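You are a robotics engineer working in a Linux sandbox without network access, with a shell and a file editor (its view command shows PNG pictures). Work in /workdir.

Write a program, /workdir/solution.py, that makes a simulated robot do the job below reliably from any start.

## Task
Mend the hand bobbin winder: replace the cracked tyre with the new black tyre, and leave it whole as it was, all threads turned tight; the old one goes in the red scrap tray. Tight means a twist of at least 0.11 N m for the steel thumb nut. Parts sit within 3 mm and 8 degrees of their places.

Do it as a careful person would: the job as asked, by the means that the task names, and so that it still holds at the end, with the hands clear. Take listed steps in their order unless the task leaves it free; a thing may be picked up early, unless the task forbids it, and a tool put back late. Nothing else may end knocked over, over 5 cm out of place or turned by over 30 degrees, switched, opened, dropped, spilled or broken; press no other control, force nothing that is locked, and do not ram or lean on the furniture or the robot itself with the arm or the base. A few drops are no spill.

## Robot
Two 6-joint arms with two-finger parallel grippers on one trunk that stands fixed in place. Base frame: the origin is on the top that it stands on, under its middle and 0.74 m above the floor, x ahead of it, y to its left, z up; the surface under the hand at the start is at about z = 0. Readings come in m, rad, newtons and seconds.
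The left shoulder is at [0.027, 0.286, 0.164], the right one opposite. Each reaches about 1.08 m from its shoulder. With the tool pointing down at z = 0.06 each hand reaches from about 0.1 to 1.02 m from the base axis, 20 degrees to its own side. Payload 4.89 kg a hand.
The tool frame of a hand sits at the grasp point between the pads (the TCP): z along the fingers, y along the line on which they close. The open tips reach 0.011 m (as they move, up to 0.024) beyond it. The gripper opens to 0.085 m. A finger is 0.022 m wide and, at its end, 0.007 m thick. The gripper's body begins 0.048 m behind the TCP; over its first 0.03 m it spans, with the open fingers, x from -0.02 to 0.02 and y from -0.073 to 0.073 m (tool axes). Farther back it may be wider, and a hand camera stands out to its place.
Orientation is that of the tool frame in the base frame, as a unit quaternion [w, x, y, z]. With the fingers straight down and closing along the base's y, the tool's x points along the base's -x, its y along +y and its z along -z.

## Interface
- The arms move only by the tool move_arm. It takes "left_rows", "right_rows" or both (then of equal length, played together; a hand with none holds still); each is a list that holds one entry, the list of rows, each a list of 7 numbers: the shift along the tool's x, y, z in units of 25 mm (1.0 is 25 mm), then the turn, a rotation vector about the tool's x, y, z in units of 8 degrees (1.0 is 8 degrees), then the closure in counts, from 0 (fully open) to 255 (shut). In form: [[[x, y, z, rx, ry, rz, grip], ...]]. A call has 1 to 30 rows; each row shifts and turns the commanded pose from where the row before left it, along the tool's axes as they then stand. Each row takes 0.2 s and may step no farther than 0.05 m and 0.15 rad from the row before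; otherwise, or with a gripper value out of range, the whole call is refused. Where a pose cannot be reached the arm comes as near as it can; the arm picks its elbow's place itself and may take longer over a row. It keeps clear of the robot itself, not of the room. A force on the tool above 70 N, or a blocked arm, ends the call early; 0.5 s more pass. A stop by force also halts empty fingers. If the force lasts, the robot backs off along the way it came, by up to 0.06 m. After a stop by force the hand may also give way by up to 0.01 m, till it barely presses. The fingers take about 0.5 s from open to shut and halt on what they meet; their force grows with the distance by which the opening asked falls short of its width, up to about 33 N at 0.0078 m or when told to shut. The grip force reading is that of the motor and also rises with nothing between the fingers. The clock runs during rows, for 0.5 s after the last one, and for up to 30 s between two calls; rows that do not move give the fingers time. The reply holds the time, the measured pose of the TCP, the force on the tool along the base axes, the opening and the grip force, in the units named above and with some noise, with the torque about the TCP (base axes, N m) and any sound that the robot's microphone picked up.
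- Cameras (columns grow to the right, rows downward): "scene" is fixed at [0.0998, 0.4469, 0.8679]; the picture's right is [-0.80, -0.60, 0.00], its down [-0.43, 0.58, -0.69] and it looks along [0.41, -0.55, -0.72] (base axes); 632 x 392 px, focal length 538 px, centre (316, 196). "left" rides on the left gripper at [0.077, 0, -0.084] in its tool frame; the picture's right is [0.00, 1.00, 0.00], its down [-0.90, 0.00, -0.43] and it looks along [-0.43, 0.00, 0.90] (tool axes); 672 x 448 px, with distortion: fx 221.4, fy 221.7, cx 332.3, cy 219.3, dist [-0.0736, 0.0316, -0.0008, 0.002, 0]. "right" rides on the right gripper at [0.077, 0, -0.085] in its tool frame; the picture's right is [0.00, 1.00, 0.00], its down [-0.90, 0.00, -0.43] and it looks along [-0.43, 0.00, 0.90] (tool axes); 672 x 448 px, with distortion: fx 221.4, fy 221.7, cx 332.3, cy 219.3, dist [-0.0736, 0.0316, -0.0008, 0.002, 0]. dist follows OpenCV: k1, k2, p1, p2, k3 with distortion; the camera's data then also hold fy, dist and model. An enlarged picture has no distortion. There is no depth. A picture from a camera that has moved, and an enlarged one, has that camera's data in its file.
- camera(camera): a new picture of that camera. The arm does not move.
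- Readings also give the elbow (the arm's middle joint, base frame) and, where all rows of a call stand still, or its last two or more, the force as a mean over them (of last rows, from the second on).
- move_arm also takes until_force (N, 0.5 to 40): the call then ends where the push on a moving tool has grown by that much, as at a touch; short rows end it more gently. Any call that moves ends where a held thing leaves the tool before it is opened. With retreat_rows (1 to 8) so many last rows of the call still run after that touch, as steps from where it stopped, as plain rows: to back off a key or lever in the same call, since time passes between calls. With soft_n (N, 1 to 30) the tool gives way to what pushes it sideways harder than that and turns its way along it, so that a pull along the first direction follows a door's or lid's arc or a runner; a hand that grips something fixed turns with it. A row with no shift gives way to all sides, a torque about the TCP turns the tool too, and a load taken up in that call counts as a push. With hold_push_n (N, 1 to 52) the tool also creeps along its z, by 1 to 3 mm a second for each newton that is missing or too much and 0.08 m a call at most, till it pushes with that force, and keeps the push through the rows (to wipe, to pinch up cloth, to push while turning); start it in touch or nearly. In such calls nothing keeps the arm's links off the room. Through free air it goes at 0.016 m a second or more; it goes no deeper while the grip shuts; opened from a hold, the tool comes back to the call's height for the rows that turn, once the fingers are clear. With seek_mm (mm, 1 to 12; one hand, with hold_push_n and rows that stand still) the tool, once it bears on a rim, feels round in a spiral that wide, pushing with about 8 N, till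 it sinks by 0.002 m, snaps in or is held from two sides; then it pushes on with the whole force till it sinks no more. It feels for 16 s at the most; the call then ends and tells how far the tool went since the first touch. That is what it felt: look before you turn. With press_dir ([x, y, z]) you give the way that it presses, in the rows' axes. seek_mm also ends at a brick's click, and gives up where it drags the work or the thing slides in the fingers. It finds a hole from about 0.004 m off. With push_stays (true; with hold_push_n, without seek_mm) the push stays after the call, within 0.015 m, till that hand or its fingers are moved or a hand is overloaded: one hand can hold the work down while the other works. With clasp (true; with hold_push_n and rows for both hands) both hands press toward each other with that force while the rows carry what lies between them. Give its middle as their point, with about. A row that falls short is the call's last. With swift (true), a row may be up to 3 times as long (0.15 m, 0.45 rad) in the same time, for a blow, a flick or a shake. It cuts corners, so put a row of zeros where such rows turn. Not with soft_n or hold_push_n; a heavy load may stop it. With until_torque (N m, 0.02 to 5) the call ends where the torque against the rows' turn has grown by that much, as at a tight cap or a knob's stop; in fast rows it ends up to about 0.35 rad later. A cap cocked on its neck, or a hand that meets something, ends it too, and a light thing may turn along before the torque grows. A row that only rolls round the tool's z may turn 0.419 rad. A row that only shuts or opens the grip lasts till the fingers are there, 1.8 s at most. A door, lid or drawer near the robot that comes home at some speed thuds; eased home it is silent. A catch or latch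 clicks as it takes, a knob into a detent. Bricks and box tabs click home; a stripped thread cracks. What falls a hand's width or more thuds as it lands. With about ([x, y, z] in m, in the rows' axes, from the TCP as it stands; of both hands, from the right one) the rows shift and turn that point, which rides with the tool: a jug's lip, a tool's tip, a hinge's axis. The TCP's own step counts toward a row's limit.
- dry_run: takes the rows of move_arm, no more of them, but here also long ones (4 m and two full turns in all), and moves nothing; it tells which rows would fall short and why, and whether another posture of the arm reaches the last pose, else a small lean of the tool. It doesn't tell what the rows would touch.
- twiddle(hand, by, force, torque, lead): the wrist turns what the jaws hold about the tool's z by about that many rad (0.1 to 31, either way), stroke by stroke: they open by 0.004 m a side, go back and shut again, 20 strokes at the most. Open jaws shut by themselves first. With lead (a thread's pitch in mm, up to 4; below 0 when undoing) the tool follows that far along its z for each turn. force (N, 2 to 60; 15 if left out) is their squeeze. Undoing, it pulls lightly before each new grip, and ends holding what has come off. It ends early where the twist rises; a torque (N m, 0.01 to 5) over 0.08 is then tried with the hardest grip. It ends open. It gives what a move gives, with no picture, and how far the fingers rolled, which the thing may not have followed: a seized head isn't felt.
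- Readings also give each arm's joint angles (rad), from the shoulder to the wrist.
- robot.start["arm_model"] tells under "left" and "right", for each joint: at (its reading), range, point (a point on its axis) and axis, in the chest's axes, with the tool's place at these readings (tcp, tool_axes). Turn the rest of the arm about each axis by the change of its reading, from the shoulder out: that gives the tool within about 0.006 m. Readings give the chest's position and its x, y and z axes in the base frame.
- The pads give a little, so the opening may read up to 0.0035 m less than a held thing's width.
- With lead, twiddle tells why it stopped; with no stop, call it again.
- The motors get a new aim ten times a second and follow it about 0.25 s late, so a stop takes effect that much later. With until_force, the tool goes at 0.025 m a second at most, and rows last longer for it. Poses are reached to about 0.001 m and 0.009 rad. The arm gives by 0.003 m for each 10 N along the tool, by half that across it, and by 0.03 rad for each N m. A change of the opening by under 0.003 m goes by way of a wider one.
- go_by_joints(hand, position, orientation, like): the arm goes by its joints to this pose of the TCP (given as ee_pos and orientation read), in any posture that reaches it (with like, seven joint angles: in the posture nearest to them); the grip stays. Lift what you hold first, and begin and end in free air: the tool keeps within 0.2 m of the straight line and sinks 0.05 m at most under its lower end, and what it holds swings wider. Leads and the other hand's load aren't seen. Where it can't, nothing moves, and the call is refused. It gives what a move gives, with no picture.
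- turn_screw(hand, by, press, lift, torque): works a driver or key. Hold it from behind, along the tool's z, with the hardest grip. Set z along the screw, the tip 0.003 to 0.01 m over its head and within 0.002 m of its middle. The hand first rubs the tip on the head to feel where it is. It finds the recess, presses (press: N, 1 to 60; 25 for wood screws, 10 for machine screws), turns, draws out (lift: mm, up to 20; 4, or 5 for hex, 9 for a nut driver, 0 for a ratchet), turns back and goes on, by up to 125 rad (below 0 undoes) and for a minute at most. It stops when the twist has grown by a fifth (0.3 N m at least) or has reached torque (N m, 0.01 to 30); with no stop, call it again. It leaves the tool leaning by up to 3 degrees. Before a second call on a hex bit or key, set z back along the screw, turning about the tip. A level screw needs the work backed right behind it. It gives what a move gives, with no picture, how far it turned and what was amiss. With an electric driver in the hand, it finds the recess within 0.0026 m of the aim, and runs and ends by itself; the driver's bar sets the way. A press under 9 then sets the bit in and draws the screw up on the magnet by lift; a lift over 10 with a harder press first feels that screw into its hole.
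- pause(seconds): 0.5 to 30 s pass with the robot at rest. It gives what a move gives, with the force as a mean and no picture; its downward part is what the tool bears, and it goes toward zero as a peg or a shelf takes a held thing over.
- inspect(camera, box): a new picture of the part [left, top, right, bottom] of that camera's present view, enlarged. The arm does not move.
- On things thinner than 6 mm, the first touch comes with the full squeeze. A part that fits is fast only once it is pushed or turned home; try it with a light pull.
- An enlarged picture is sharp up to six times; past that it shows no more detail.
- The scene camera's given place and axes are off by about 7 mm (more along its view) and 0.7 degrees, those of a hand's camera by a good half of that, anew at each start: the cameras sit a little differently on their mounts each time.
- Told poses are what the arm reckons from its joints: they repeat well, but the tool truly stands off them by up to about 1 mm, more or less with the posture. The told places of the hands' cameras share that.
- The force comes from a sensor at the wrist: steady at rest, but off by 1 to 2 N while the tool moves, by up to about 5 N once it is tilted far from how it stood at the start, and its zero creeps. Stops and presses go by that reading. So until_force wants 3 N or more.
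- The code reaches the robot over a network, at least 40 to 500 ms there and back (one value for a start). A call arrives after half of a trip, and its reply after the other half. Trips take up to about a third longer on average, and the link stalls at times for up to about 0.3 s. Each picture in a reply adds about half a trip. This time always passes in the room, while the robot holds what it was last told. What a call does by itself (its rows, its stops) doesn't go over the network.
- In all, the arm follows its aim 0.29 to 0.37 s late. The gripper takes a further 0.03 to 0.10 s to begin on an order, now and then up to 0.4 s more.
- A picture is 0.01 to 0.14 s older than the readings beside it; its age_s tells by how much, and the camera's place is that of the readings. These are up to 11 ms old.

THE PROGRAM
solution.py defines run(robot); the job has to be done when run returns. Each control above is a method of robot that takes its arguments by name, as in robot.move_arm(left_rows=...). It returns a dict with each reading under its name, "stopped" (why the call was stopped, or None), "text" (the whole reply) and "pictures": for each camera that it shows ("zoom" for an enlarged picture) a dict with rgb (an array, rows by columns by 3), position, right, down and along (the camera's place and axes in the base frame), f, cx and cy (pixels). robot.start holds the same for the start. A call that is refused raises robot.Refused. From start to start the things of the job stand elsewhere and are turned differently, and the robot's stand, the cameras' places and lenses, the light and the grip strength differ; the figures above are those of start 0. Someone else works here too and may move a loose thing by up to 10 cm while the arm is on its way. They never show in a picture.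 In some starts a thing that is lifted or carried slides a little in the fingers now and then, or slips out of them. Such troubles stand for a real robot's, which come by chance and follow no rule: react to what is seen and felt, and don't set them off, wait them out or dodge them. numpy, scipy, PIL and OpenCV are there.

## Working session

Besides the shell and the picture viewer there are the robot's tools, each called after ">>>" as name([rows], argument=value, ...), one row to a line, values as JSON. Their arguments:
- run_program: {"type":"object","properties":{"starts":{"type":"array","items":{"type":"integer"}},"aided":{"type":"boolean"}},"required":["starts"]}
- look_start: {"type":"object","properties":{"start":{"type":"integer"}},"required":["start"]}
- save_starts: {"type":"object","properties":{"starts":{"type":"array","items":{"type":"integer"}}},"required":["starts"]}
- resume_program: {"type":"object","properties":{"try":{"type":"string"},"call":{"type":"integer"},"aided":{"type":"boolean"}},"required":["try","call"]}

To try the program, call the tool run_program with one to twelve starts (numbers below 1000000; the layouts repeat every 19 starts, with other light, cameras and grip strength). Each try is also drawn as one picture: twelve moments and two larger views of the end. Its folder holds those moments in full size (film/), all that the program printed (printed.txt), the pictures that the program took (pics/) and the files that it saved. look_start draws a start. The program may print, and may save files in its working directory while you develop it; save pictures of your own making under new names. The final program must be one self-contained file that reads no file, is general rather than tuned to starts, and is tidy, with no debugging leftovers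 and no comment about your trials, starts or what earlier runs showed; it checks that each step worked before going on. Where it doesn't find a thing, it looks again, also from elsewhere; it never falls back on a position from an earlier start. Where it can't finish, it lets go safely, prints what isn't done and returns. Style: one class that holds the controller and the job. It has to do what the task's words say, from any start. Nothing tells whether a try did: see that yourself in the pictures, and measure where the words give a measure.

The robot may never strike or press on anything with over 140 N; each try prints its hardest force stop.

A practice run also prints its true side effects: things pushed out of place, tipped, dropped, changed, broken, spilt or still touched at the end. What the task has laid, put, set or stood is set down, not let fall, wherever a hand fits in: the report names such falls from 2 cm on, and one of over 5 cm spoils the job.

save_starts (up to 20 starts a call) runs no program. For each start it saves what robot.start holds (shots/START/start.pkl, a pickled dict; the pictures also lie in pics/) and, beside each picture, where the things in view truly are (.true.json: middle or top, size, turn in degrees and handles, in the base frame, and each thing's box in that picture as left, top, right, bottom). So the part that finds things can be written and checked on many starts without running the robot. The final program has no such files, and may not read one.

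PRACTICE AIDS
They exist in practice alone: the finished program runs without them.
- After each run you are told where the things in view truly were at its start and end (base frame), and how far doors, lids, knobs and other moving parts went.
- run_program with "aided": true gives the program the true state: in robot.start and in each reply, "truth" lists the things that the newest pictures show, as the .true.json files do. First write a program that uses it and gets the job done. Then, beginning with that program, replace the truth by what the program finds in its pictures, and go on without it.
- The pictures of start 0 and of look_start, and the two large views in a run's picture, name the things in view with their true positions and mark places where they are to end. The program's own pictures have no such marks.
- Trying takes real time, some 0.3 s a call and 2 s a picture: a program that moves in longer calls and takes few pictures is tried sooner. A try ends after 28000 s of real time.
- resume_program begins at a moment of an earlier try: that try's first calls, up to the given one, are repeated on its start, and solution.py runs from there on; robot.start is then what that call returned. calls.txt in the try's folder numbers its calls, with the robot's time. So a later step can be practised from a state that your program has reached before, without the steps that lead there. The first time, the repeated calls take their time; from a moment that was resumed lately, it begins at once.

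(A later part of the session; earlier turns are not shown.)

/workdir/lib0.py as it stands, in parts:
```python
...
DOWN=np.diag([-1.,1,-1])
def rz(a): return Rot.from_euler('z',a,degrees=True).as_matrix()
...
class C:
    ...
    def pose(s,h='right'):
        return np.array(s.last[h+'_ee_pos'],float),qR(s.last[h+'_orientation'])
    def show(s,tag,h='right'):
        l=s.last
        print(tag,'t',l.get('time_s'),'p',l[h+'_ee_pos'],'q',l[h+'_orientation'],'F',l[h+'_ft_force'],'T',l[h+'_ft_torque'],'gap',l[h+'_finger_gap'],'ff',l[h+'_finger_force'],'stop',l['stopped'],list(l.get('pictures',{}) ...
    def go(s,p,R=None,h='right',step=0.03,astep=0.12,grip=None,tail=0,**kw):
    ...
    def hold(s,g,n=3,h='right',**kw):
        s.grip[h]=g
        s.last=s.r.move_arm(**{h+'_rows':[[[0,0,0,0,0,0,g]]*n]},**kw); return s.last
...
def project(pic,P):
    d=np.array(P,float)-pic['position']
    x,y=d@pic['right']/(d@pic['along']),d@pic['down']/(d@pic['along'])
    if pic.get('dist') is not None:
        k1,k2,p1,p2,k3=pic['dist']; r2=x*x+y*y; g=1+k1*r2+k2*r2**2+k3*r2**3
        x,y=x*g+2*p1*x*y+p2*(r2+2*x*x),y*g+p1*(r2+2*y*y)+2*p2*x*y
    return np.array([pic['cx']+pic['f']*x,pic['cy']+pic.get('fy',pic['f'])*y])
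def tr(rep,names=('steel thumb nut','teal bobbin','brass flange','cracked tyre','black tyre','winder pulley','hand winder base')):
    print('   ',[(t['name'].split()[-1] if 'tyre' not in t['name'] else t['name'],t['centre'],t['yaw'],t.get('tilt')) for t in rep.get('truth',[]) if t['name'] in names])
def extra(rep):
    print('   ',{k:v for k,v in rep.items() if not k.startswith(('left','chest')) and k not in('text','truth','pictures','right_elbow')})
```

>>> resume_program(try="runs/006_start0", call=242, aided=true)

```text
start 0: the program ran to its end; ended at 662 s after 27 calls; force stops 0; side effects: bw nut is still touched; picture: runs/007_start0/film.png
truly, at the start (base frame, m): drive wheel middle [0.373, 0.03, 0.054], turned -90.0 degrees; black tyre middle [0.356, -0.264, 0.014], turned -54.0 degrees; brass flange middle [0.373, -0.036, 0.05], turned -90.0 degrees; teal bobbin middle [0.373, -0.036, 0.059], turned -90.0 degrees; axle cap middle [0.373, 0.03, 0.058], turned -90.0 degrees; steel thumb nut middle [0.373, -0.036, 0.073], turned -90.0 degrees; cracked tyre middle [0.373, -0.037, 0.04], turned -90.0 degrees; scrap top [0.393, 0.24, 0.013], turned -90.0 degrees; hand winder leaflet middle [0.641, 0.0, 0.133], turned -90.0 degrees; red scrap tray middle [0.393, 0.24, 0.02], turned -90.0 degrees; pink baby t-shirt middle [0.427, -0.497, 0.033], its own corners (two of the hem, then the upper outer ends) [[0.461, -0.473, 0.007], [0.477, -0.539, 0.002], [0.463, -0.559, 0.001], [0.359, -0.442, 0.001]], the middle of its top edge [0.447, -0.535, 0.041], 21% lying open; hand winder base middle [0.373, 0.0, 0.043], turned -90.0 degrees; cream project board middle [0.373, 0.0, 0.005], turned -90.0 degrees
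truly, at the end (base frame, m): drive wheel middle [0.372, 0.029, 0.054], turned -91.0 degrees; winder pulley middle [0.372, -0.037, 0.038], turned -90.0 degrees; black tyre middle [0.372, -0.037, 0.04], turned -56.0 degrees; brass flange middle [0.372, -0.037, 0.05], turned -91.0 degrees; teal bobbin middle [0.371, -0.037, 0.059], turned -91.0 degrees; axle cap middle [0.372, 0.029, 0.058], turned -91.0 degrees; steel thumb nut middle [0.372, -0.037, 0.073], turned -51.0 degrees; cracked tyre middle [0.31, -0.21, 0.014], turned -90.0 degrees; scrap top [0.393, 0.24, 0.013], turned -90.0 degrees; hand winder base middle [0.372, -0.001, 0.043], turned -91.0 degrees; cream project board middle [0.373, 0.0, 0.005], turned -90.0 degrees; hand winder leaflet middle [0.641, 0.0, 0.133], turned -90.0 degrees; red scrap tray middle [0.393, 0.24, 0.02], turned -90.0 degrees; yellow baby t-shirt middle [0.426, 0.504, 0.032], its own corners (two of the hem, then the upper outer ends) [[0.479, 0.538, 0.002], [0.443, 0.513, 0.002], [0.351, 0.553, 0.006], [0.472, 0.414, 0.001]], the middle of its top edge [0.35, 0.456, 0.008], 24% lying open
 0.966, -0.003] F [0.6, -0.8, -0.5] T [0.06, 0.13, 0.09] gap 0.0232 ff 33.0 stop None []
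1.14 []
tw t 651.6 p [0.372, -0.0372, 0.0956] q [0.0, 0.265, 0.964, -0.003] F [0.6, -1.3, -0.7] T [0.15, 0.09, 0.16] gap 0.0232 ff 33.2 stop None []
1.152 []
tw t 653.0 p [0.372, -0.0373, 0.0956] q [0.0, 0.273, 0.962, -0.002] F [0.6, -0.9, -0.5] T [0.08, 0.11, 0.09] gap 0.0232 ff 32.4 stop None []
1.168 []
tw t 654.5 p [0.372, -0.0373, 0.0956] q [0.0, 0.279, 0.96, -0.002] F [0.7, -1.0, -0.7] T [0.12, 0.13, 0.14] gap 0.0232 ff 33.1 stop None []
1.18 []
tw t 655.9 p [0.372, -0.0372, 0.0956] q [0.0, 0.286, 0.958, -0.003] F [0.4, -1.0, 0.1] T [0.1, 0.08, 0.11] gap 0.0232 ff 32.7 stop None []
1.192 []
tw t 657.3 p [0.372, -0.0372, 0.0956] q [0.0, 0.292, 0.956, -0.003] F [0.4, -0.9, -0.7] T [0.08, 0.08, 0.16] gap 0.0232 ff 32.4 stop None []
1.206 []
tw t 658.8 p [0.3721, -0.0372, 0.0956] q [-0.001, 0.299, 0.954, -0.003] F [0.4, -1.0, -0.1] T [0.11, 0.11, 0.14] gap 0.0232 ff 33.0 stop None []
1.222 []
tw t 660.2 p [0.3721, -0.0372, 0.0956] q [-0.001, 0.305, 0.952, -0.004] F [0.5, -1.4, -0.2] T [0.14, 0.1, 0.15] gap 0.0232 ff 33.0 stop None []
1.234 []
tw t 661.6 p [0.372, -0.0372, 0.0956] q [0.0, 0.314, 0.949, -0.003] F [0.4, -1.1, -0.7] T [0.11, 0.05, 0.11] gap 0.0232 ff 32.8 stop None []
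1.251 []
time_s: 661.6
left_ee_pos: [0.3795, 0.3994, 0.3303]
left_orientation: [0.0, 0.0, 1.0, 0.0]
left_ft_force: [0.1, 0.1, 0.7]
left_mean force: [-0.02, -0.1, 0.54]
left_ft_torque: [-0.01, 0.01, -0.01]
left_finger_gap: 0.0851
left_finger_force: 0.1
left_joint angles: [-0.368, -0.489, 0.0, 1.974, 1.485, 1.571, -0.368]
left_elbow: [-0.1241, 0.342, 0.5389]
right_ee_pos: [0.372, -0.0372, 0.0956]
right_orientation: [0.0, 0.314, 0.949, -0.003]
right_ft_force: [0.4, -1.1, -0.7]
right_mean force: [0.21, -1.26, -0.43]
right_ft_torque: [0.11, 0.05, 0.11]
right_finger_gap: 0.0232
right_finger_force: 32.8
right_joint angles: [0.613, 0.168, 0.0, 2.079, 2.241, 1.574, 1.251]
right_elbow: [0.114, -0.3742, 0.583]
right joints allow a turn about the tool's z of: [1.745, -4.189]
chest position: [-0.0002, -0.0001, 0.1639]
chest axes: [[1.0, 0.0, 0.0], [0.0, 1.0, 0.0], [0.0, 0.0, 1.0]]
    [('pulley', [0.372, -0.037, 0.038], -90.0, 0), ('black tyre', [0.372, -0.037, 0.04], -56.0, 0), ('flange', [0.372, -0.037, 0.05], -91.0, 0), ('bobbin', [0.371, -0.037, 0.059], -91.0, 0), ('nut', [0.372, -0.037, 0.073], -51.0, 0), ('cracked tyre', [0.31, -0.21, 0.014], -90.0, 0), ('base', [0.372, -0.001, 0.043], -91.0, 0)]
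```

```bash
cd /workdir; cat runs/007_start0/printed.txt | cut -c1-700
```

```text
    [('pulley', [0.372, -0.037, 0.038], -89.0, 0), ('black tyre', [0.372, -0.037, 0.04], -55.0, 0), ('flange', [0.373, -0.036, 0.05], -91.0, 0), ('bobbin', [0.372, -0.037, 0.059], -90.0, 0), ('nut', [0.372, -0.037, 0.078], 5.0, 0), ('cracked tyre', [0.31, -0.21, 0.014], -90.0, 0), ('base', [0.373, 0.0, 0.043], -90.0, 0)]
    {'stopped': None, 'time_s': 552.3, 'right_ee_pos': [0.3725, -0.0372, 0.0964], 'right_orientation': [0.0, 0.842, 0.539, 0.001], 'right_ft_force': [0.7, -1.0, -1.1], 'right_mean force': [0.53, -0.66, -0.81], 'right_ft_torque': [0.13, 0.11, 0.0], 'right_finger_gap': 0.0367, 'right_finger_force': 0.1, 'right_joint angles': [0.613, 0.164, 0.0, 2.082, 2.248, 1.571, 2.615], 'fingers rolled': 20.944, 'strokes': 7}
    [('pulley', [0.372, -0.037, 0.038], -90.0, 0), ('black tyre', [0.372, -0.037, 0.04], -56.0, 0), ('flange', [0.372, -0.037, 0.05], -91.0, 0), ('bobbin', [0.372, -0.037, 0.059], -91.0, 0), ('nut', [0.372, -0.037, 0.075], -114.0, 0), ('cracked tyre', [0.31, -0.21, 0.014], -90.0, 0), ('base', [0.372, 0.0, 0.043], -91.0, 0)]
    {'stopped': None, 'time_s': 615.1, 'right_ee_pos': [0.3722, -0.0367, 0.0955], 'right_orientation': [0.004, 0.841, 0.542, 0.0], 'right_ft_force': [0.5, -0.8, -0.4], 'right_mean force': [0.45, -0.93, -0.49], 'right_ft_torque': [0.12, 0.09, 0.0], 'right_finger_gap': 0.036, 'right_finger_force': 0.0, 'right_joint angles': [0.616, 0.168, 0.0, 2.079, 2.244, 1.58, 2.613], 'fingers rolled': 15.708, 'strokes': 6}
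    [('pulley', [0.372, -0.037, 0.038], -90.0, 0), ('black tyre', [0.372, -0.037, 0.04], -56.0, 0), ('flange', [0.372, -0.037, 0.05], -91.0, 0), ('bobbin', [0.372, -0.037, 0.059], -91.0, 0), ('nut', [0.372, -0.037, 0.073], 67.0, 0), ('cracked tyre', [0.31, -0.21, 0.014], -90.0, 0), ('base', [0.372, -0.001, 0.043], -91.0, 0)]
    {'stopped': 'the twist at the wrist rose to the torque asked for', 'time_s': 641.0, 'right_ee_pos': [0.3721, -0.0372, 0.0954], 'right_orientation': [0.0, 0.235, 0.972, -0.002], 'right_ft_force': [0.3, -0.5, -0.7], 'right_mean force': [0.31, -0.7, -0.62], 'right_ft_torque': [0.08, 0.05, -0.03], 'right_finger_gap': 0.0364, 'right_finger_force': 0.0, 'right_joint angles': [0.614, 0.166, 0.0, 2.08, 2.244, 1.574, 1.089], 'fingers rolled': 2.286, 'strokes': 3}
    [('pulley', [0.372, -0.037, 0.038], -90.0, 0), ('black tyre', [0.372, -0.037, 0.04], -56.0, 0), ('flange', [0.372, -0.037, 0.05], -91.0, 0), ('bobbin', [0.372, -0.037, 0.059], -91.0, 0), ('nut', [0.372, -0.037, 0.073], -43.0, 0), ('cracked tyre', [0.31, -0.21, 0.014], -90.0, 0), ('base', [0.372, -0.001, 0.043], -91.0, 0)]
    [('pulley', [0.372, -0.037, 0.038], -90.0, 0), ('black tyre', [0.372, -0.037, 0.04], -56.0, 0), ('flange', [0.372, -0.037, 0.05], -91.0, 0), ('bobbin', [0.372, -0.037, 0.059], -91.0, 0), ('nut', [0.372, -0.037, 0.073], -43.0, 0), ('cracked tyre', [0.31, -0.21, 0.014], -90.0, 0), ('base', [0.372, -0.001, 0.043], -91.0, 0)]
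grip t 642.9 p [0.3721, -0.0372, 0.0955] q [0.001, 0.236, 0.972, -0.002] F [0.4, -0.8, -0.7] T [0.09, 0.06, -0.03] gap 0.0232 ff 32.7 stop None []
p t 644.5 p [0.3721, -0.0372, 0.0955] q [0.001, 0.236, 0.972, -0.002] F [0.3, -0.9, -0.8] T [0.1, 0.05, -0.03] gap 0.0232 ff 32.6 stop None []
tw t 645.9 p [0.372, -0.0373, 0.0956] q [0.0, 0.238, 0.971, -0.002] F [0.6, -0.6, -0.5] T [0.08, 0.08, 0.13] gap 0.0232 ff 33.1 stop None []
1.096 []
tw t 647.3 p [0.372, -0.0373, 0.0956] q [0.001, 0.246, 0.969, -0.001] F [0.3, -1.1, -0.7] T [0.11, 0.05, 0.13] gap 0.0232 ff 33.0 stop None []
1.11 []
tw t 648.7 p [0.372, -0.0373, 0.0956] q [0.001, 0.252, 0.968, -0.001] F [0.3, -1.3, -0.5] T [0.13, 0.07, 0.15] gap 0.0232 ff 32.6 stop None []
1.122 []
tw t 650.2 p [0.372, -0.0372, 0.0956] q [0.0, 0.26, 0.966, -0.003] F [0.6, -0.8, -0.5] T [0.06, 0.13, 0.09] gap 0.0232 ff 33.0 stop None []
1.14 []
tw t 651.6 p [0.372, -0.0372, 0.0956] q [0.0, 0.265, 0.964, -0.003] F [0.6, -1.3, -0.7] T [0.15, 0.09, 0.16] gap 0.0232 ff 33.2 stop None []
1.152 []
tw t 653.0 p [0.372, -0.0373, 0.0956] q [0.0, 0.273, 0.962, -0.002] F [0.6, -0.9, -0.5] T [0.08, 0.11, 0.09] gap 0.0232 ff 32.4 stop None []
1.168 []
tw t 654.5 p [0.372, -0.0373, 0.0956] q [0.0, 0.279, 0.96, -0.002] F [0.7, -1.0, -0.7] T [0.12, 0.13, 0.14] gap 0.0232 ff 33.1 stop None []
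1.18 []
tw t 655.9 p [0.372, -0.0372, 0.0956] q [0.0, 0.286, 0.958, -0.003] F [0.4, -1.0, 0.1] T [0.1, 0.08, 0.11] gap 0.0232 ff 32.7 stop None []
1.192 []
tw t 657.3 p [0.372, -0.0372, 0.0956] q [0.0, 0.292, 0.956, -0.003] F [0.4, -0.9, -0.7] T [0.08, 0.08, 0.16] gap 0.0232 ff 32.4 stop None []
1.206 []
tw t 658.8 p [0.3721, -0.0372, 0.0956] q [-0.001, 0.299, 0.954, -0.003] F [0.4, -1.0, -0.1] T [0.11, 0.11, 0.14] gap 0.0232 ff 33.0 stop None []
1.222 []
tw t 660.2 p [0.3721, -0.0372, 0.0956] q [-0.001, 0.305, 0.952, -0.004] F [0.5, -1.4, -0.2] T [0.14, 0.1, 0.15] gap 0.0232 ff 33.0 stop None []
1.234 []
tw t 661.6 p [0.372, -0.0372, 0.0956] q [0.0, 0.314, 0.949, -0.003] F [0.4, -1.1, -0.7] T [0.11, 0.05, 0.11] gap 0.0232 ff 32.8 stop None []
1.251 []
time_s: 661.6
left_ee_pos: [0.3795, 0.3994, 0.3303]
left_orientation: [0.0, 0.0, 1.0, 0.0]
left_ft_force: [0.1, 0.1, 0.7]
left_mean force: [-0.02, -0.1, 0.54]
left_ft_torque: [-0.01, 0.01, -0.01]
left_finger_gap: 0.0851
left_finger_force: 0.1
left_joint angles: [-0.368, -0.489, 0.0, 1.974, 1.485, 1.571, -0.368]
left_elbow: [-0.1241, 0.342, 0.5389]
right_ee_pos: [0.372, -0.0372, 0.0956]
right_orientation: [0.0, 0.314, 0.949, -0.003]
right_ft_force: [0.4, -1.1, -0.7]
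right_mean force: [0.21, -1.26, -0.43]
right_ft_torque: [0.11, 0.05, 0.11]
right_finger_gap: 0.0232
right_finger_force: 32.8
right_joint angles: [0.613, 0.168, 0.0, 2.079, 2.241, 1.574, 1.251]
right_elbow: [0.114, -0.3742, 0.583]
right joints allow a turn about the tool's z of: [1.745, -4.189]
chest position: [-0.0002, -0.0001, 0.1639]
chest axes: [[1.0, 0.0, 0.0], [0.0, 1.0, 0.0], [0.0, 0.0, 1.0]]
    [('pulley', [0.372, -0.037, 0.038], -90.0, 0), ('black tyre', [0.372, -0.037, 0.04], -56.0, 0), ('flange', [0.372, -0.037, 0.05], -91.0, 0), ('bobbin', [0.371, -0.037, 0.059], -91.0, 0), ('nut', [0.372, -0.037, 0.073], -51.0, 0), ('cracked tyre', [0.31, -0.21, 0.014], -90.0, 0), ('base', [0.372, -0.001, 0.043], -91.0, 0)]
```

```bash
cd /workdir; cat > exp7.py <<'E'
R9=rz(90)@DOWN
def run(robot):
    c=C(robot); c.grip['right']=255
    S=np.array([0.373,-0.0366])
    c.hold(150); c.go([*S,0.099],tail=1)
    for by in (31,31):
        c.last=robot.twiddle(hand='right',by=by,force=30,lead=0.8,torque=0.16); extra(c.last)
        tr(robot.camera(camera='right'))
        if c.last['stopped']: break
    p,R=c.pose()
    c.go(p,rz(130)@R,astep=0.14); c.go(p,rz(130)@rz(130)@R,astep=0.14);c.show('back')
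    c.hold(255,n=1); c.show('grip')
    for i in range(60):
        c.last=robot.move_arm(right_rows=[[[0,0,0,0,0,0.3,255],[0,0,0,0,0,0.3,255],[0,0,0,0,0,0,255]]])
        l=c.last
        print(l['right_joint angles'][-1],l['right_ft_torque'][2],l['right_ft_force'],l['right_ee_pos'],l['right_finger_gap'],l['stopped'],[(k,l[k]) for k in l if not k.startswith(('left','right','chest')) and k not in ('text','truth','pictures','time_s','stopped')])
        if i%6==5: tr(robot.camera(camera='right'),('steel thumb nut','hand winder base'))
E
cat lib0.py exp7.py > solution.py
```

```text
(no output)
```

>>> resume_program(try="runs/006_start0", call=242, aided=true)

```text
start 0: the program ran to its end; ended at 714 s after 79 calls; force stops 0; side effects: bw nut is still touched; picture: runs/008_start0/film.png
truly, at the start (base frame, m): drive wheel middle [0.373, 0.03, 0.054], turned -90.0 degrees; black tyre middle [0.356, -0.264, 0.014], turned -54.0 degrees; brass flange middle [0.373, -0.036, 0.05], turned -90.0 degrees; teal bobbin middle [0.373, -0.036, 0.059], turned -90.0 degrees; axle cap middle [0.373, 0.03, 0.058], turned -90.0 degrees; steel thumb nut middle [0.373, -0.036, 0.073], turned -90.0 degrees; cracked tyre middle [0.373, -0.037, 0.04], turned -90.0 degrees; scrap top [0.393, 0.24, 0.013], turned -90.0 degrees; hand winder leaflet middle [0.641, 0.0, 0.133], turned -90.0 degrees; red scrap tray middle [0.393, 0.24, 0.02], turned -90.0 degrees; pink baby t-shirt middle [0.427, -0.497, 0.033], its own corners (two of the hem, then the upper outer ends) [[0.461, -0.473, 0.007], [0.477, -0.539, 0.002], [0.463, -0.559, 0.001], [0.359, -0.442, 0.001]], the middle of its top edge [0.447, -0.535, 0.041], 21% lying open; hand winder base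 middle [0.373, 0.0, 0.043], turned -90.0 degrees; cream project board middle [0.373, 0.0, 0.005], turned -90.0 degrees
truly, at the end (base frame, m): drive wheel middle [0.372, 0.029, 0.054], turned -91.0 degrees; black tyre middle [0.371, -0.037, 0.04], turned -56.0 degrees; brass flange middle [0.372, -0.037, 0.05], turned -91.0 degrees; teal bobbin middle [0.371, -0.037, 0.059], turned -91.0 degrees; axle cap middle [0.372, 0.029, 0.058], turned -91.0 degrees; steel thumb nut middle [0.371, -0.037, 0.073], turned 3.0 degrees; cracked tyre middle [0.31, -0.21, 0.014], turned -90.0 degrees; scrap top [0.393, 0.24, 0.013], turned -90.0 degrees; hand winder base middle [0.372, -0.001, 0.043], turned -91.0 degrees; cream project board middle [0.373, 0.0, 0.005], turned -90.0 degrees; hand winder leaflet middle [0.641, 0.0, 0.133], turned -90.0 degrees; red scrap tray middle [0.393, 0.24, 0.02], turned -90.0 degrees; yellow baby t-shirt middle [0.426, 0.504, 0.032], its own corners (two of the hem, then the upper outer ends) [[0.479, 0.538, 0.002], [0.443, 0.513, 0.002], [0.351, 0.553, 0.006], [0.472, 0.414, 0.001]], the middle of its top edge [0.35, 0.456, 0.008], 24% lying open
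.0376, 0.0946] 0.0236 None []
0.749 0.07 [0.8, -1.2, -0.6] [0.3719, -0.0376, 0.0947] 0.0236 None []
0.827 0.24 [0.5, -0.7, -0.6] [0.3718, -0.0376, 0.0948] 0.0232 None []
0.913 0.32 [0.1, -1.2, -0.2] [0.3718, -0.0376, 0.095] 0.0236 None []
0.995 0.26 [0.4, -1.2, -0.8] [0.3717, -0.0375, 0.0951] 0.0239 None []
1.082 0.19 [0.4, -0.9, -0.5] [0.3717, -0.0375, 0.0952] 0.0239 None []
    [('nut', [0.371, -0.037, 0.073], 4.0, 0), ('base', [0.372, -0.001, 0.043], -91.0, 0)]
1.168 0.12 [0.3, -0.6, -0.7] [0.3718, -0.0373, 0.0955] 0.0239 None []
1.255 0.03 [0.5, -0.8, -0.6] [0.3717, -0.0373, 0.0956] 0.0236 None []
1.332 0.16 [0.2, -1.0, -0.3] [0.3718, -0.0373, 0.0956] 0.0232 None []
1.414 0.38 [0.6, -1.2, -0.2] [0.3718, -0.0372, 0.0956] 0.0236 None []
1.497 0.27 [0.5, -0.9, -0.9] [0.3718, -0.0371, 0.0956] 0.0239 None []
1.587 0.2 [0.8, -1.2, -0.7] [0.372, -0.0373, 0.0956] 0.0239 None []
    [('nut', [0.371, -0.037, 0.073], 4.0, 0), ('base', [0.372, -0.001, 0.043], -91.0, 0)]
1.672 0.14 [0.5, -1.6, -0.8] [0.3719, -0.0372, 0.0955] 0.0239 None []
1.759 0.05 [0.5, -0.6, -0.8] [0.372, -0.0372, 0.0955] 0.0236 None []
1.838 0.15 [0.3, -1.0, -0.5] [0.3719, -0.0372, 0.0955] 0.0232 None []
1.916 0.32 [0.2, -1.0, -0.6] [0.372, -0.0371, 0.0955] 0.0236 None []
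2.005 0.3 [3.2, 0.8, -0.6] [0.372, -0.0372, 0.0955] 0.0236 None []
2.091 0.22 [3.5, 0.8, -0.6] [0.3721, -0.0373, 0.0954] 0.0239 None []
    [('nut', [0.371, -0.037, 0.073], 4.0, 0), ('base', [0.372, -0.001, 0.043], -91.0, 0)]
2.169 0.16 [0.9, -1.0, -0.5] [0.3721, -0.0373, 0.0954] 0.0239 None []
2.258 0.08 [0.8, -0.9, -0.3] [0.3721, -0.0372, 0.0954] 0.0236 None []
2.342 0.11 [1.0, -0.9, -0.4] [0.3722, -0.0375, 0.0954] 0.0232 None []
2.417 0.27 [0.5, -0.8, -0.2] [0.3722, -0.0374, 0.0954] 0.0232 None []
2.503 0.32 [0.6, -0.6, -0.3] [0.3722, -0.0373, 0.0954] 0.0236 None []
2.588 0.25 [0.9, -0.9, -0.5] [0.3721, -0.0377, 0.0954] 0.0239 None []
    [('nut', [0.371, -0.037, 0.073], 4.0, 0), ('base', [0.372, -0.001, 0.043], -91.0, 0)]
2.676 0.17 [0.9, -0.7, -0.5] [0.3721, -0.0376, 0.0953] 0.0239 None []
2.758 0.1 [0.7, -0.7, -0.6] [0.3721, -0.0376, 0.0953] 0.0236 None []
2.847 0.09 [0.6, -1.3, -0.3] [0.3721, -0.0375, 0.0953] 0.0236 None []
2.925 0.25 [0.0, -1.0, -0.7] [0.3722, -0.0375, 0.0953] 0.0232 None []
3.007 0.32 [0.3, -1.2, -0.7] [0.3722, -0.0374, 0.0953] 0.0236 None []
3.056 0.28 [-1.6, 1.1, -0.5] [0.3721, -0.0376, 0.0952] 0.0236 None []
    [('nut', [0.371, -0.037, 0.073], 3.0, 0), ('base', [0.372, -0.001, 0.043], -91.0, 0)]
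```

```bash
cd /workdir; cat runs/008_start0/printed.txt | cut -c1-200
```

```text
    {'stopped': None, 'time_s': 552.5, 'right_ee_pos': [0.3726, -0.0373, 0.0967], 'right_orientation': [0.001, 0.842, 0.54, 0.0], 'right_ft_force': [0.6, -0.5, -0.8], 'right_mean force': [0.62, -0.57,
    [('black tyre', [0.372, -0.037, 0.04], -56.0, 0), ('flange', [0.372, -0.037, 0.05], -91.0, 0), ('bobbin', [0.372, -0.037, 0.059], -91.0, 0), ('nut', [0.372, -0.037, 0.075], -115.0, 0), ('cracked t
    {'stopped': None, 'time_s': 615.2, 'right_ee_pos': [0.3719, -0.0375, 0.0952], 'right_orientation': [0.005, 0.841, 0.541, -0.002], 'right_ft_force': [0.5, -0.6, -0.4], 'right_mean force': [0.41, -0
    [('black tyre', [0.372, -0.037, 0.04], -56.0, 0), ('flange', [0.372, -0.037, 0.05], -91.0, 0), ('bobbin', [0.371, -0.037, 0.059], -91.0, 0), ('nut', [0.372, -0.037, 0.073], 66.0, 0), ('cracked tyr
back t 623.8 p [0.3716, -0.0374, 0.095] q [0.002, 0.955, -0.297, -0.006] F [0.5, -0.9, -0.9] T [0.12, 0.08, -0.01] gap 0.036 ff 0.1 stop None []
grip t 625.0 p [0.3719, -0.037, 0.0953] q [0.001, 0.955, -0.296, -0.006] F [2.0, 1.0, -0.1] T [0.16, 0.01, -0.02] gap 0.0236 ff 32.2 stop None []
-1.841 0.01 [2.9, 1.2, -0.3] [0.3719, -0.037, 0.0952] 0.0236 None []
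-1.759 0.01 [3.5, 1.7, -0.9] [0.3719, -0.037, 0.0952] 0.0236 None []
-1.674 0.02 [3.4, 1.8, -0.7] [0.3719, -0.037, 0.0952] 0.0236 None []
-1.59 0.02 [3.7, 2.1, -0.7] [0.3719, -0.037, 0.0952] 0.0236 None []
-1.504 0.01 [3.4, 1.7, -0.7] [0.3719, -0.037, 0.0952] 0.0236 None []
-1.426 0.01 [3.4, 1.7, -0.4] [0.3719, -0.037, 0.0948] 0.0232 None []
    [('nut', [0.372, -0.037, 0.073], 39.0, 0), ('base', [0.372, -0.001, 0.043], -91.0, 0)]
-1.34 -0.04 [3.9, 1.6, -0.5] [0.372, -0.037, 0.0948] 0.0232 None []
-1.26 0.02 [3.2, 1.4, -0.9] [0.372, -0.037, 0.0947] 0.0232 None []
-1.178 0.08 [3.7, 1.6, -0.8] [0.3721, -0.037, 0.0947] 0.0232 None []
-1.096 0.08 [2.9, 1.1, -0.8] [0.3721, -0.0371, 0.0947] 0.0232 None []
-1.007 0.1 [3.5, 1.5, -0.7] [0.3721, -0.0372, 0.0947] 0.0232 None []
-0.929 0.15 [3.4, 0.9, -0.8] [0.3722, -0.0373, 0.0947] 0.0232 None []
    [('nut', [0.372, -0.037, 0.073], 13.0, 0), ('base', [0.372, -0.001, 0.043], -91.0, 0)]
-0.843 0.21 [3.6, 1.4, -0.7] [0.3721, -0.0374, 0.0947] 0.0232 None []
-0.761 0.18 [3.3, 1.0, -0.4] [0.3721, -0.0374, 0.0947] 0.0232 None []
-0.686 0.33 [0.2, -1.1, -0.3] [0.3721, -0.0374, 0.0947] 0.0236 None []
-0.597 0.21 [1.1, -0.9, -0.8] [0.372, -0.0378, 0.0948] 0.0239 None []
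-0.508 0.2 [0.5, -1.3, -0.3] [0.372, -0.0378, 0.0948] 0.0239 None []
-0.424 0.14 [0.4, -0.8, -0.5] [0.372, -0.0378, 0.0948] 0.0239 None []
    [('nut', [0.372, -0.037, 0.073], 4.0, 0), ('base', [0.372, -0.001, 0.043], -91.0, 0)]
-0.335 0.04 [0.3, -1.2, -0.6] [0.372, -0.0377, 0.0948] 0.0236 None []
-0.257 0.15 [0.0, -0.8, -0.1] [0.372, -0.0377, 0.0947] 0.0232 None []
-0.178 0.31 [0.6, -1.1, -0.7] [0.3721, -0.0376, 0.0947] 0.0236 None []
-0.093 0.29 [0.5, -1.4, -0.6] [0.3721, -0.0376, 0.0947] 0.0236 None []
-0.005 0.22 [0.6, -1.0, -0.7] [0.3721, -0.0376, 0.0947] 0.0239 None []
0.079 0.1 [2.8, 1.0, -0.8] [0.372, -0.0377, 0.0946] 0.0239 None []
    [('nut', [0.372, -0.037, 0.073], 4.0, 0), ('base', [0.372, -0.001, 0.043], -91.0, 0)]
0.168 0.07 [0.3, -1.0, 0.1] [0.3719, -0.0377, 0.0946] 0.0236 None []
0.244 0.12 [0.3, -0.6, -0.5] [0.3719, -0.0377, 0.0946] 0.0232 None []
0.325 0.28 [0.4, -1.1, -0.6] [0.3719, -0.0377, 0.0946] 0.0232 None []
0.41 0.3 [0.4, -1.4, -0.6] [0.372, -0.0376, 0.0946] 0.0236 None []
0.492 0.25 [0.6, -1.1, -0.5] [0.372, -0.0376, 0.0946] 0.0239 None []
0.578 0.18 [0.3, -1.1, -0.2] [0.372, -0.0376, 0.0945] 0.0239 None []
    [('nut', [0.372, -0.037, 0.073], 4.0, 0), ('base', [0.372, -0.001, 0.043], -91.0, 0)]
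0.667 0.06 [-0.3, -0.8, -0.3] [0.3718, -0.0376, 0.0946] 0.0236 None []
0.749 0.07 [0.8, -1.2, -0.6] [0.3719, -0.0376, 0.0947] 0.0236 None []
0.827 0.24 [0.5, -0.7, -0.6] [0.3718, -0.0376, 0.0948] 0.0232 None []
0.913 0.32 [0.1, -1.2, -0.2] [0.3718, -0.0376, 0.095] 0.0236 None []
0.995 0.26 [0.4, -1.2, -0.8] [0.3717, -0.0375, 0.0951] 0.0239 None []
1.082 0.19 [0.4, -0.9, -0.5] [0.3717, -0.0375, 0.0952] 0.0239 None []
    [('nut', [0.371, -0.037, 0.073], 4.0, 0), ('base', [0.372, -0.001, 0.043], -91.0, 0)]
1.168 0.12 [0.3, -0.6, -0.7] [0.3718, -0.0373, 0.0955] 0.0239 None []
1.255 0.03 [0.5, -0.8, -0.6] [0.3717, -0.0373, 0.0956] 0.0236 None []
1.332 0.16 [0.2, -1.0, -0.3] [0.3718, -0.0373, 0.0956] 0.0232 None []
1.414 0.38 [0.6, -1.2, -0.2] [0.3718, -0.0372, 0.0956] 0.0236 None []
1.497 0.27 [0.5, -0.9, -0.9] [0.3718, -0.0371, 0.0956] 0.0239 None []
1.587 0.2 [0.8, -1.2, -0.7] [0.372, -0.0373, 0.0956] 0.0239 None []
    [('nut', [0.371, -0.037, 0.073], 4.0, 0), ('base', [0.372, -0.001, 0.043], -91.0, 0)]
1.672 0.14 [0.5, -1.6, -0.8] [0.3719, -0.0372, 0.0955] 0.0239 None []
1.759 0.05 [0.5, -0.6, -0.8] [0.372, -0.0372, 0.0955] 0.0236 None []
1.838 0.15 [0.3, -1.0, -0.5] [0.3719, -0.0372, 0.0955] 0.0232 None []
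1.916 0.32 [0.2, -1.0, -0.6] [0.372, -0.0371, 0.0955] 0.0236 None []
2.005 0.3 [3.2, 0.8, -0.6] [0.372, -0.0372, 0.0955] 0.0236 None []
2.091 0.22 [3.5, 0.8, -0.6] [0.3721, -0.0373, 0.0954] 0.0239 None []
    [('nut', [0.371, -0.037, 0.073], 4.0, 0), ('base', [0.372, -0.001, 0.043], -91.0, 0)]
2.169 0.16 [0.9, -1.0, -0.5] [0.3721, -0.0373, 0.0954] 0.0239 None []
2.258 0.08 [0.8, -0.9, -0.3] [0.3721, -0.0372, 0.0954] 0.0236 None []
2.342 0.11 [1.0, -0.9, -0.4] [0.3722, -0.0375, 0.0954] 0.0232 None []
2.417 0.27 [0.5, -0.8, -0.2] [0.3722, -0.0374, 0.0954] 0.0232 None []
2.503 0.32 [0.6, -0.6, -0.3] [0.3722, -0.0373, 0.0954] 0.0236 None []
2.588 0.25 [0.9, -0.9, -0.5] [0.3721, -0.0377, 0.0954] 0.0239 None []
    [('nut', [0.371, -0.037, 0.073], 4.0, 0), ('base', [0.372, -0.001, 0.043], -91.0, 0)]
2.676 0.17 [0.9, -0.7, -0.5] [0.3721, -0.0376, 0.0953] 0.0239 None []
2.758 0.1 [0.7, -0.7, -0.6] [0.3721, -0.0376, 0.0953] 0.0236 None []
2.847 0.09 [0.6, -1.3, -0.3] [0.3721, -0.0375, 0.0953] 0.0236 None []
2.925 0.25 [0.0, -1.0, -0.7] [0.3722, -0.0375, 0.0953] 0.0232 None []
3.007 0.32 [0.3, -1.2, -0.7] [0.3722, -0.0374, 0.0953] 0.0236 None []
3.056 0.28 [-1.6, 1.1, -0.5] [0.3721, -0.0376, 0.0952] 0.0236 None []
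    [('nut', [0.371, -0.037, 0.073], 3.0, 0), ('base', [0.372, -0.001, 0.043], -91.0, 0)]
```

```bash
cd /workdir; cat > exp8.py <<'E'
R9=rz(90)@DOWN
def run(robot):
    c=C(robot); log=[]
    T={t['name']:t for t in robot.start['truth']}
    def rec(tag,rep,name):
        p=dict(rep['pictures'][name]); p['rgb']=cv2.imencode('.png',p['rgb'])[1]
        log.append(dict(tag=tag,pic=p,pos=rep.get('right_ee_pos'),quat=rep.get('right_orientation'),truth=rep.get('truth'),last=(c.last['right_ee_pos'],c.last['right_orientation'])))
        T.update({t['name']:t for t in rep.get('truth',[])})
    def zoom(tag,P,half):
        p,R=c.pose()
        cam=dict(position=p+R@[0.077,0,-0.085],right=R[:,1],down=R@[-0.903,0,-0.43],along=R@[-0.43,0,0.903],f=221.4,fy=221.7,cx=332.3,cy=219.3,dist=[-0.0736,0.0316,-0.0008,0.002,0])
        u,v=project(cam,P)
        rec(tag,robot.inspect(camera='right',box=[int(u-1.5*half),int(v-half),int(u+1.5*half),int(v+half)]),'zoom')
    p,R=c.pose(); c.go([*p[:2],0.38],DOWN); c.go([0.30,-0.08,0.38],DOWN,tail=1); c.show('survey')
    r=robot.camera(camera='right'); rec('survey',r,'right'); print(r.keys())
    rec('surveyz',robot.inspect(camera='right',box=[126,0,546,280]),'zoom')
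    nut=np.array(T['steel thumb nut']['centre'])+[0,0,0.007]
    p,R=c.pose('left'); c.go([*p[:2],0.42],DOWN,h='left'); c.go([0.42,nut[1]+0.5,0.42],DOWN,h='left'); c.show('l','left')
    c.go([nut[0],nut[1]-0.05,0.22],R9,tail=1); rec('mid',robot.camera(camera='right'),'right'); zoom('midz',nut,90)
    for yaw,z in ((90,0.17),(90,0.115),(10,0.115),(-70,0.115),(90,0.115),(180,0.115)):
        c.go([*nut[:2],z],rz(yaw)@DOWN,astep=0.14,tail=1); c.show('v'); zoom('nut',nut,38)
    c.go([*nut[:2],0.115],R9,grip=255,tail=2)
    c.go([*nut[:2],0.095],R9,step=0.001,until_force=3.5); c.show('touch')
    log.append(dict(tag='touch',pos=c.last['right_ee_pos']))
    c.go([*nut[:2],0.13],R9); 
    ty=np.array(T['black tyre']['centre'])+[0,0,0.005]
    c.go([*ty[:2],0.13],R9,grip=100,tail=1); zoom('tyre',ty,60)
    c.go([*ty[:2],0.06],R9,tail=1); zoom('tyre',ty,42)
    pickle.dump(log,open('log.pkl','wb'))
E
cat lib0.py exp8.py > solution.py
```

```text
(no output)
```

>>> run_program(starts=[0,1,2,3,4,5,6,8,9,11,12,17], aided=true)

```text
start 0: the program ran to its end; ended at 47 s after 28 calls; force stops 0; side effects: none; picture: runs/009_start0/film.png
truly, at the start (base frame, m): drive wheel middle [0.373, 0.03, 0.054], turned -90.0 degrees; black tyre middle [0.356, -0.264, 0.014], turned -54.0 degrees; brass flange middle [0.373, -0.036, 0.05], turned -90.0 degrees; teal bobbin middle [0.373, -0.036, 0.059], turned -90.0 degrees; axle cap middle [0.373, 0.03, 0.058], turned -90.0 degrees; steel thumb nut middle [0.373, -0.036, 0.073], turned -90.0 degrees; cracked tyre middle [0.373, -0.037, 0.04], turned -90.0 degrees; scrap top [0.393, 0.24, 0.013], turned -90.0 degrees; hand winder leaflet middle [0.641, 0.0, 0.133], turned -90.0 degrees; red scrap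 tray middle [0.393, 0.24, 0.02], turned -90.0 degrees; pink baby t-shirt middle [0.427, -0.497, 0.033], its own corners (two of the hem, then the upper outer ends) [[0.461, -0.473, 0.007], [0.477, -0.539, 0.002], [0.463, -0.559, 0.001], [0.359, -0.442, 0.001]], the middle of its top edge [0.447, -0.535, 0.041], 21% lying open; hand winder base middle [0.373, 0.0, 0.043], turned -90.0 degrees; cream project board middle [0.373, 0.0, 0.005], turned -90.0 degrees
truly, at the end (base frame, m): drive wheel middle [0.373, 0.03, 0.054], turned -90.0 degrees; black tyre middle [0.356, -0.264, 0.014], turned -54.0 degrees; brass flange middle [0.373, -0.036, 0.05], turned -90.0 degrees; teal bobbin middle [0.373, -0.036, 0.059], turned -90.0 degrees; axle cap middle [0.373, 0.03, 0.058], turned -90.0 degrees; steel thumb nut middle [0.373, -0.036, 0.073], turned -90.0 degrees; cracked tyre middle [0.373, -0.036, 0.04], turned -90.0 degrees; scrap top [0.393, 0.24, 0.013], turned -90.0 degrees; pink baby t-shirt middle [0.427, -0.497, 0.033], its own corners (two of the hem, then the upper outer ends) [[0.461, -0.473, 0.007], [0.477, -0.539, 0.002], [0.463, -0.559, 0.001], [0.359, -0.442, 0.001]], the middle of its top edge [0.447, -0.535, 0.041], 21% lying open; hand winder base middle [0.373, 0.0, 0.043], turned -90.0 degrees; cream project board middle [0.373, 0.0, 0.005], turned -90.0 degrees; hand winder leaflet middle [0.641, 0.0, 0.133], turned -90.0 degrees; yellow baby t-shirt middle [0.426, 0.504, 0.032], its own corners (two of the hem, then the upper outer ends) [[0.479, 0.538, 0.002], [0.443, 0.513, 0.002], [0.351, 0.553, 0.006], [0.472, 0.414, 0.001]], the middle of its top edge [0.35, 0.456, 0.008], 24% lying open
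survey t 5.4 p [0.2994, -0.0795, 0.3799] q [0.0, 0.0, 1.0, 0.0] F [0.2, -0.2, 0.2] T [0.0, 0.04, -0.02] gap 0.0851 ff 0.1 stop None []
dict_keys(['stopped', 'text', 'taken', 'truth', 'pictures'])
l t 10.5 p [0.4203, 0.4642, 0.4207] q [0.0, 0.0, 1.0, -0.002] F [-0.4, -0.8, 1.2] T [0.12, -0.06, 0.0] gap 0.0851 ff 0.0 stop None []
v t 16.3 p [0.3726, -0.0363, 0.1697] q [-0.001, -0.707, 0.708, 0.001] F [0.1, -0.3, 0.0] T [0.04, 0.02, 0.02] gap 0.0851 ff 0.1 stop None []
v t 17.9 p [0.3737, -0.036, 0.1156] q [-0.003, 0.708, -0.706, 0.003] F [0.0, -0.1, 0.4] T [0.01, 0.01, 0.0] gap 0.0851 ff 0.1 stop None []
v t 21.2 p [0.3729, -0.0356, 0.114] q [0.0, -0.088, 0.996, -0.001] F [-0.1, 0.2, 0.2] T [-0.03, -0.03, -0.01] gap 0.0851 ff 0.0 stop None []
v t 24.4 p [0.3728, -0.0357, 0.1149] q [-0.001, 0.576, 0.818, 0.001] F [0.1, 0.2, -0.2] T [-0.01, 0.02, -0.02] gap 0.0851 ff 0.0 stop None []
v t 29.6 p [0.3727, -0.0358, 0.1152] q [0.003, 0.71, -0.705, 0.0] F [0.2, 0.1, -0.2] T [-0.04, 0.03, -0.02] gap 0.0851 ff 0.2 stop None []
v t 33.2 p [0.3725, -0.0358, 0.1157] q [-0.002, 1.0, 0.0, -0.001] F [0.3, 0.2, -0.5] T [-0.04, 0.06, -0.01] gap 0.0851 ff 0.1 stop None []
touch t 40.9 p [0.3725, -0.036, 0.104] q [0.001, 0.708, -0.706, 0.001] F [0.0, 0.2, 0.7] T [-0.02, 0.02, 0.03] gap 0.0 ff 26.7 stop stopped in row 14 (right hand): the force on the tool changed by as much as was asked; the commanded pose now lies on the row's line, as far along as the tool got []

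start 1: the program ran to its end; ended at 46 s after 28 calls; force stops 0; side effects: none; picture: runs/009_start1/film.png
truly, at the start (base frame, m): drive wheel middle [0.323, 0.08, 0.054], turned -90.0 degrees; black tyre middle [0.238, -0.21, 0.014], turned 125.0 degrees; brass flange middle [0.323, 0.014, 0.05], turned -90.0 degrees; teal bobbin middle [0.323, 0.014, 0.059], turned -90.0 degrees; axle cap middle [0.323, 0.08, 0.058], turned -90.0 degrees; steel thumb nut middle [0.323, 0.014, 0.073], turned -90.0 degrees; cracked tyre middle [0.323, 0.013, 0.04], turned -90.0 degrees; scrap top [0.343, 0.29, 0.013], turned -90.0 degrees; hand winder leaflet middle [0.591, 0.05, 0.133], turned -90.0 degrees; yellow baby t-shirt middle [0.376, 0.554, 0.032], its own corners (two of the hem, then the upper outer ends) [[0.429, 0.588, 0.002], [0.393, 0.563, 0.002], [0.301, 0.603, 0.006], [0.422, 0.464, 0.001]], the middle of its top edge [0.3, 0.506, 0.008], 24% lying open; hand winder base middle [0.323, 0.05, 0.043], turned -90.0 degrees; cream project board middle [0.323, 0.05, 0.005], turned -90.0 degrees; red scrap tray middle [0.343, 0.29, 0.02], turned -90.0 degrees; pink baby t-shirt middle [0.377, -0.447, 0.033], its own corners (two of the hem, then the upper outer ends) [[0.411, -0.423, 0.007], [0.427, -0.489, 0.002], [0.413, -0.509, 0.001], [0.309, -0.392, 0.001]], the middle of its top edge [0.397, -0.485, 0.041], 21% lying open
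truly, at the end (base frame, m): drive wheel middle [0.323, 0.08, 0.054], turned -90.0 degrees; black tyre middle [0.238, -0.21, 0.014], turned 125.0 degrees; brass flange middle [0.323, 0.014, 0.05], turned -90.0 degrees; teal bobbin middle [0.323, 0.014, 0.059], turned -90.0 degrees; axle cap middle [0.323, 0.08, 0.058], turned -90.0 degrees; steel thumb nut middle [0.323, 0.014, 0.073], turned -90.0 degrees; cracked tyre middle [0.323, 0.014, 0.04], turned -90.0 degrees; scrap top [0.343, 0.29, 0.013], turned -90.0 degrees; pink baby t-shirt middle [0.377, -0.447, 0.033], its own corners (two of the hem, then the upper outer ends) [[0.411, -0.423, 0.007], [0.427, -0.489, 0.002], [0.413, -0.509, 0.001], [0.309, -0.392, 0.001]], the middle of its top edge [0.397, -0.485, 0.041], 21% lying open; hand winder base middle [0.323, 0.05, 0.043], turned -90.0 degrees; cream project board middle [0.323, 0.05, 0.005], turned -90.0 degrees; yellow baby t-shirt middle [0.376, 0.554, 0.032], its own corners (two of the hem, then the upper outer ends) [[0.429, 0.588, 0.002], [0.393, 0.563, 0.002], [0.301, 0.603, 0.006], [0.422, 0.464, 0.001]], the middle of its top edge [0.3, 0.506, 0.008], 24% lying open; hand winder leaflet middle [0.591, 0.05, 0.133], turned -90.0 degrees
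survey t 4.2 p [0.3007, -0.0798, 0.3804] q [0.0, 0.0, 1.0, 0.0] F [0.5, -0.2, 0.9] T [0.03, 0.05, 0.01] gap 0.0851 ff 0.0 stop None []
dict_keys(['stopped', 'text', 'taken', 'truth', 'pictures'])
l t 8.9 p [0.4206, 0.5139, 0.42] q [0.002, 0.0, 1.0, -0.001] F [0.2, 0.1, -0.1] T [-0.02, 0.03, 0.01] gap 0.0851 ff 0.0 stop None []
v t 15.1 p [0.323, 0.0139, 0.1702] q [-0.001, 0.707, -0.707, 0.001] F [0.0, -0.2, -0.1] T [0.03, -0.01, 0.01] gap 0.0851 ff 0.1 stop None []
v t 16.9 p [0.3231, 0.0141, 0.1152] q [-0.001, 0.707, -0.707, 0.001] F [0.0, 0.0, 0.6] T [-0.01, -0.01, 0.02] gap 0.0851 ff 0.1 stop None []
v t 20.2 p [0.3231, 0.0142, 0.1151] q [0.0, -0.085, 0.996, 0.0] F [0.0, -0.4, 0.6] T [0.06, 0.01, 0.0] gap 0.0851 ff 0.0 stop None []
v t 23.6 p [0.3232, 0.0144, 0.1151] q [0.0, 0.574, 0.819, -0.001] F [-0.1, 0.0, 0.1] T [0.01, -0.02, 0.01] gap 0.0851 ff 0.0 stop None []
v t 29.0 p [0.323, 0.0146, 0.1148] q [0.001, 0.707, -0.707, -0.002] F [-0.4, 0.2, 0.2] T [-0.03, -0.06, 0.01] gap 0.0851 ff 0.0 stop None []
v t 32.8 p [0.3234, 0.0142, 0.1153] q [0.001, 1.0, 0.0, 0.002] F [-0.2, 0.2, 0.3] T [-0.03, -0.04, 0.0] gap 0.0851 ff 0.0 stop None []
touch t 40.5 p [0.3232, 0.0144, 0.1042] q [-0.001, 0.708, -0.706, -0.001] F [1.0, -0.1, 1.0] T [-0.01, 0.11, 0.01] gap 0.0 ff 24.3 stop stopped in row 13 (right hand): the force on the tool changed by as much as was asked; the commanded pose now lies on the row's line, as far along as the tool got []

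start 2: the program ran to its end; ended at 47 s after 28 calls; force stops 0; side effects: none; picture: runs/009_start2/film.png
truly, at the start (base frame, m): drive wheel middle [0.323, 0.13, 0.054], turned -90.0 degrees; black tyre middle [0.277, -0.038, 0.014], turned -34.0 degrees; brass flange middle [0.323, 0.064, 0.05], turned -90.0 degrees; teal bobbin middle [0.323, 0.064, 0.059], turned -90.0 degrees; axle cap middle [0.323, 0.13, 0.058], turned -90.0 degrees; steel thumb nut middle [0.323, 0.064, 0.073], turned -90.0 degrees; cracked tyre middle [0.323, 0.063, 0.04], turned -90.0 degrees; scrap top [0.343, 0.34, 0.013], turned -90.0 degrees; hand winder leaflet middle [0.591, 0.1, 0.133], turned -90.0 degrees; hand winder base middle [0.323, 0.1, 0.043], turned -90.0 degrees; cream project board middle [0.323, 0.1, 0.005], turned -90.0 degrees; yellow baby t-shirt middle [0.376, 0.604, 0.032], its own corners (two of the hem, then the upper outer ends) [[0.429, 0.638, 0.002], [0.393, 0.613, 0.002], [0.301, 0.653, 0.006], [0.422, 0.514, 0.001]], the middle of its top edge [0.3, 0.556, 0.008], 24% lying open; red scrap tray middle [0.343, 0.34, 0.02], turned -90.0 degrees
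truly, at the end (base frame, m): drive wheel middle [0.323, 0.13, 0.054], turned -90.0 degrees; winder pulley middle [0.323, 0.064, 0.038], turned -90.0 degrees; black tyre middle [0.277, -0.038, 0.014], turned -34.0 degrees; brass flange middle [0.323, 0.064, 0.05], turned -90.0 degrees; teal bobbin middle [0.323, 0.064, 0.059], turned -90.0 degrees; axle cap middle [0.323, 0.13, 0.058], turned -90.0 degrees; steel thumb nut middle [0.323, 0.064, 0.073], turned -90.0 degrees; cracked tyre middle [0.323, 0.064, 0.04], turned -90.0 degrees; scrap top [0.343, 0.34, 0.013], turned -90.0 degrees; hand winder base middle [0.323, 0.1, 0.043], turned -90.0 degrees; cream project board middle [0.323, 0.1, 0.005], turned -90.0 degrees; hand winder leaflet middle [0.591, 0.1, 0.133], turned -90.0 degrees; pink baby t-shirt middle [0.377, -0.397, 0.033], its own corners (two of the hem, then the upper outer ends) [[0.411, -0.373, 0.007], [0.427, -0.439, 0.002], [0.413, -0.459, 0.001], [0.309, -0.342, 0.001]], the middle of its top edge [0.397, -0.435, 0.041], 21% lying open; red scrap tray middle [0.343, 0.34, 0.02], turned -90.0 degrees; yellow baby t-shirt middle [0.376, 0.604, 0.032], its own corners (two of the hem, then the upper outer ends) [[0.429, 0.638, 0.002], [0.393, 0.613, 0.002], [0.301, 0.653, 0.006], [0.422, 0.514, 0.001]], the middle of its top edge [0.3, 0.556, 0.008], 24% lying open
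survey t 4.0 p [0.3011, -0.0801, 0.38] q [0.0, 0.0, 1.0, 0.0] F [-0.2, 0.0, -0.2] T [0.01, -0.03, 0.0] gap 0.0851 ff 0.1 stop None []
dict_keys(['stopped', 'text', 'taken', 'truth', 'pictures'])
l t 8.1 p [0.4199, 0.5635, 0.42] q [0.001, 0.001, 1.0, -0.001] F [0.0, 0.3, 0.4] T [-0.05, -0.03, 0.02] gap 0.0851 ff 0.1 stop None []
v t 14.6 p [0.3224, 0.0642, 0.1694] q [0.001, 0.708, -0.707, 0.0] F [0.0, -0.5, 0.4] T [0.07, 0.0, 0.01] gap 0.0851 ff 0.1 stop None []
v t 16.4 p [0.3232, 0.0633, 0.1152] q [0.001, 0.708, -0.707, 0.0] F [-0.1, -0.4, -0.2] T [0.05, -0.01, 0.0] gap 0.0851 ff 0.0 stop None []
v t 19.9 p [0.3234, 0.0648, 0.115] q [0.0, -0.085, 0.996, 0.0] F [-0.1, 0.0, -0.2] T [0.01, -0.01, 0.0] gap 0.0851 ff 0.2 stop None []
v t 23.4 p [0.3228, 0.0636, 0.1145] q [0.0, 0.573, 0.819, -0.001] F [0.3, 0.0, -0.1] T [0.0, 0.04, -0.01] gap 0.0851 ff 0.0 stop None []
v t 28.9 p [0.3225, 0.0636, 0.1145] q [-0.001, 0.708, -0.706, -0.001] F [0.1, -0.9, -0.2] T [0.15, 0.02, 0.01] gap 0.0851 ff 0.0 stop None []
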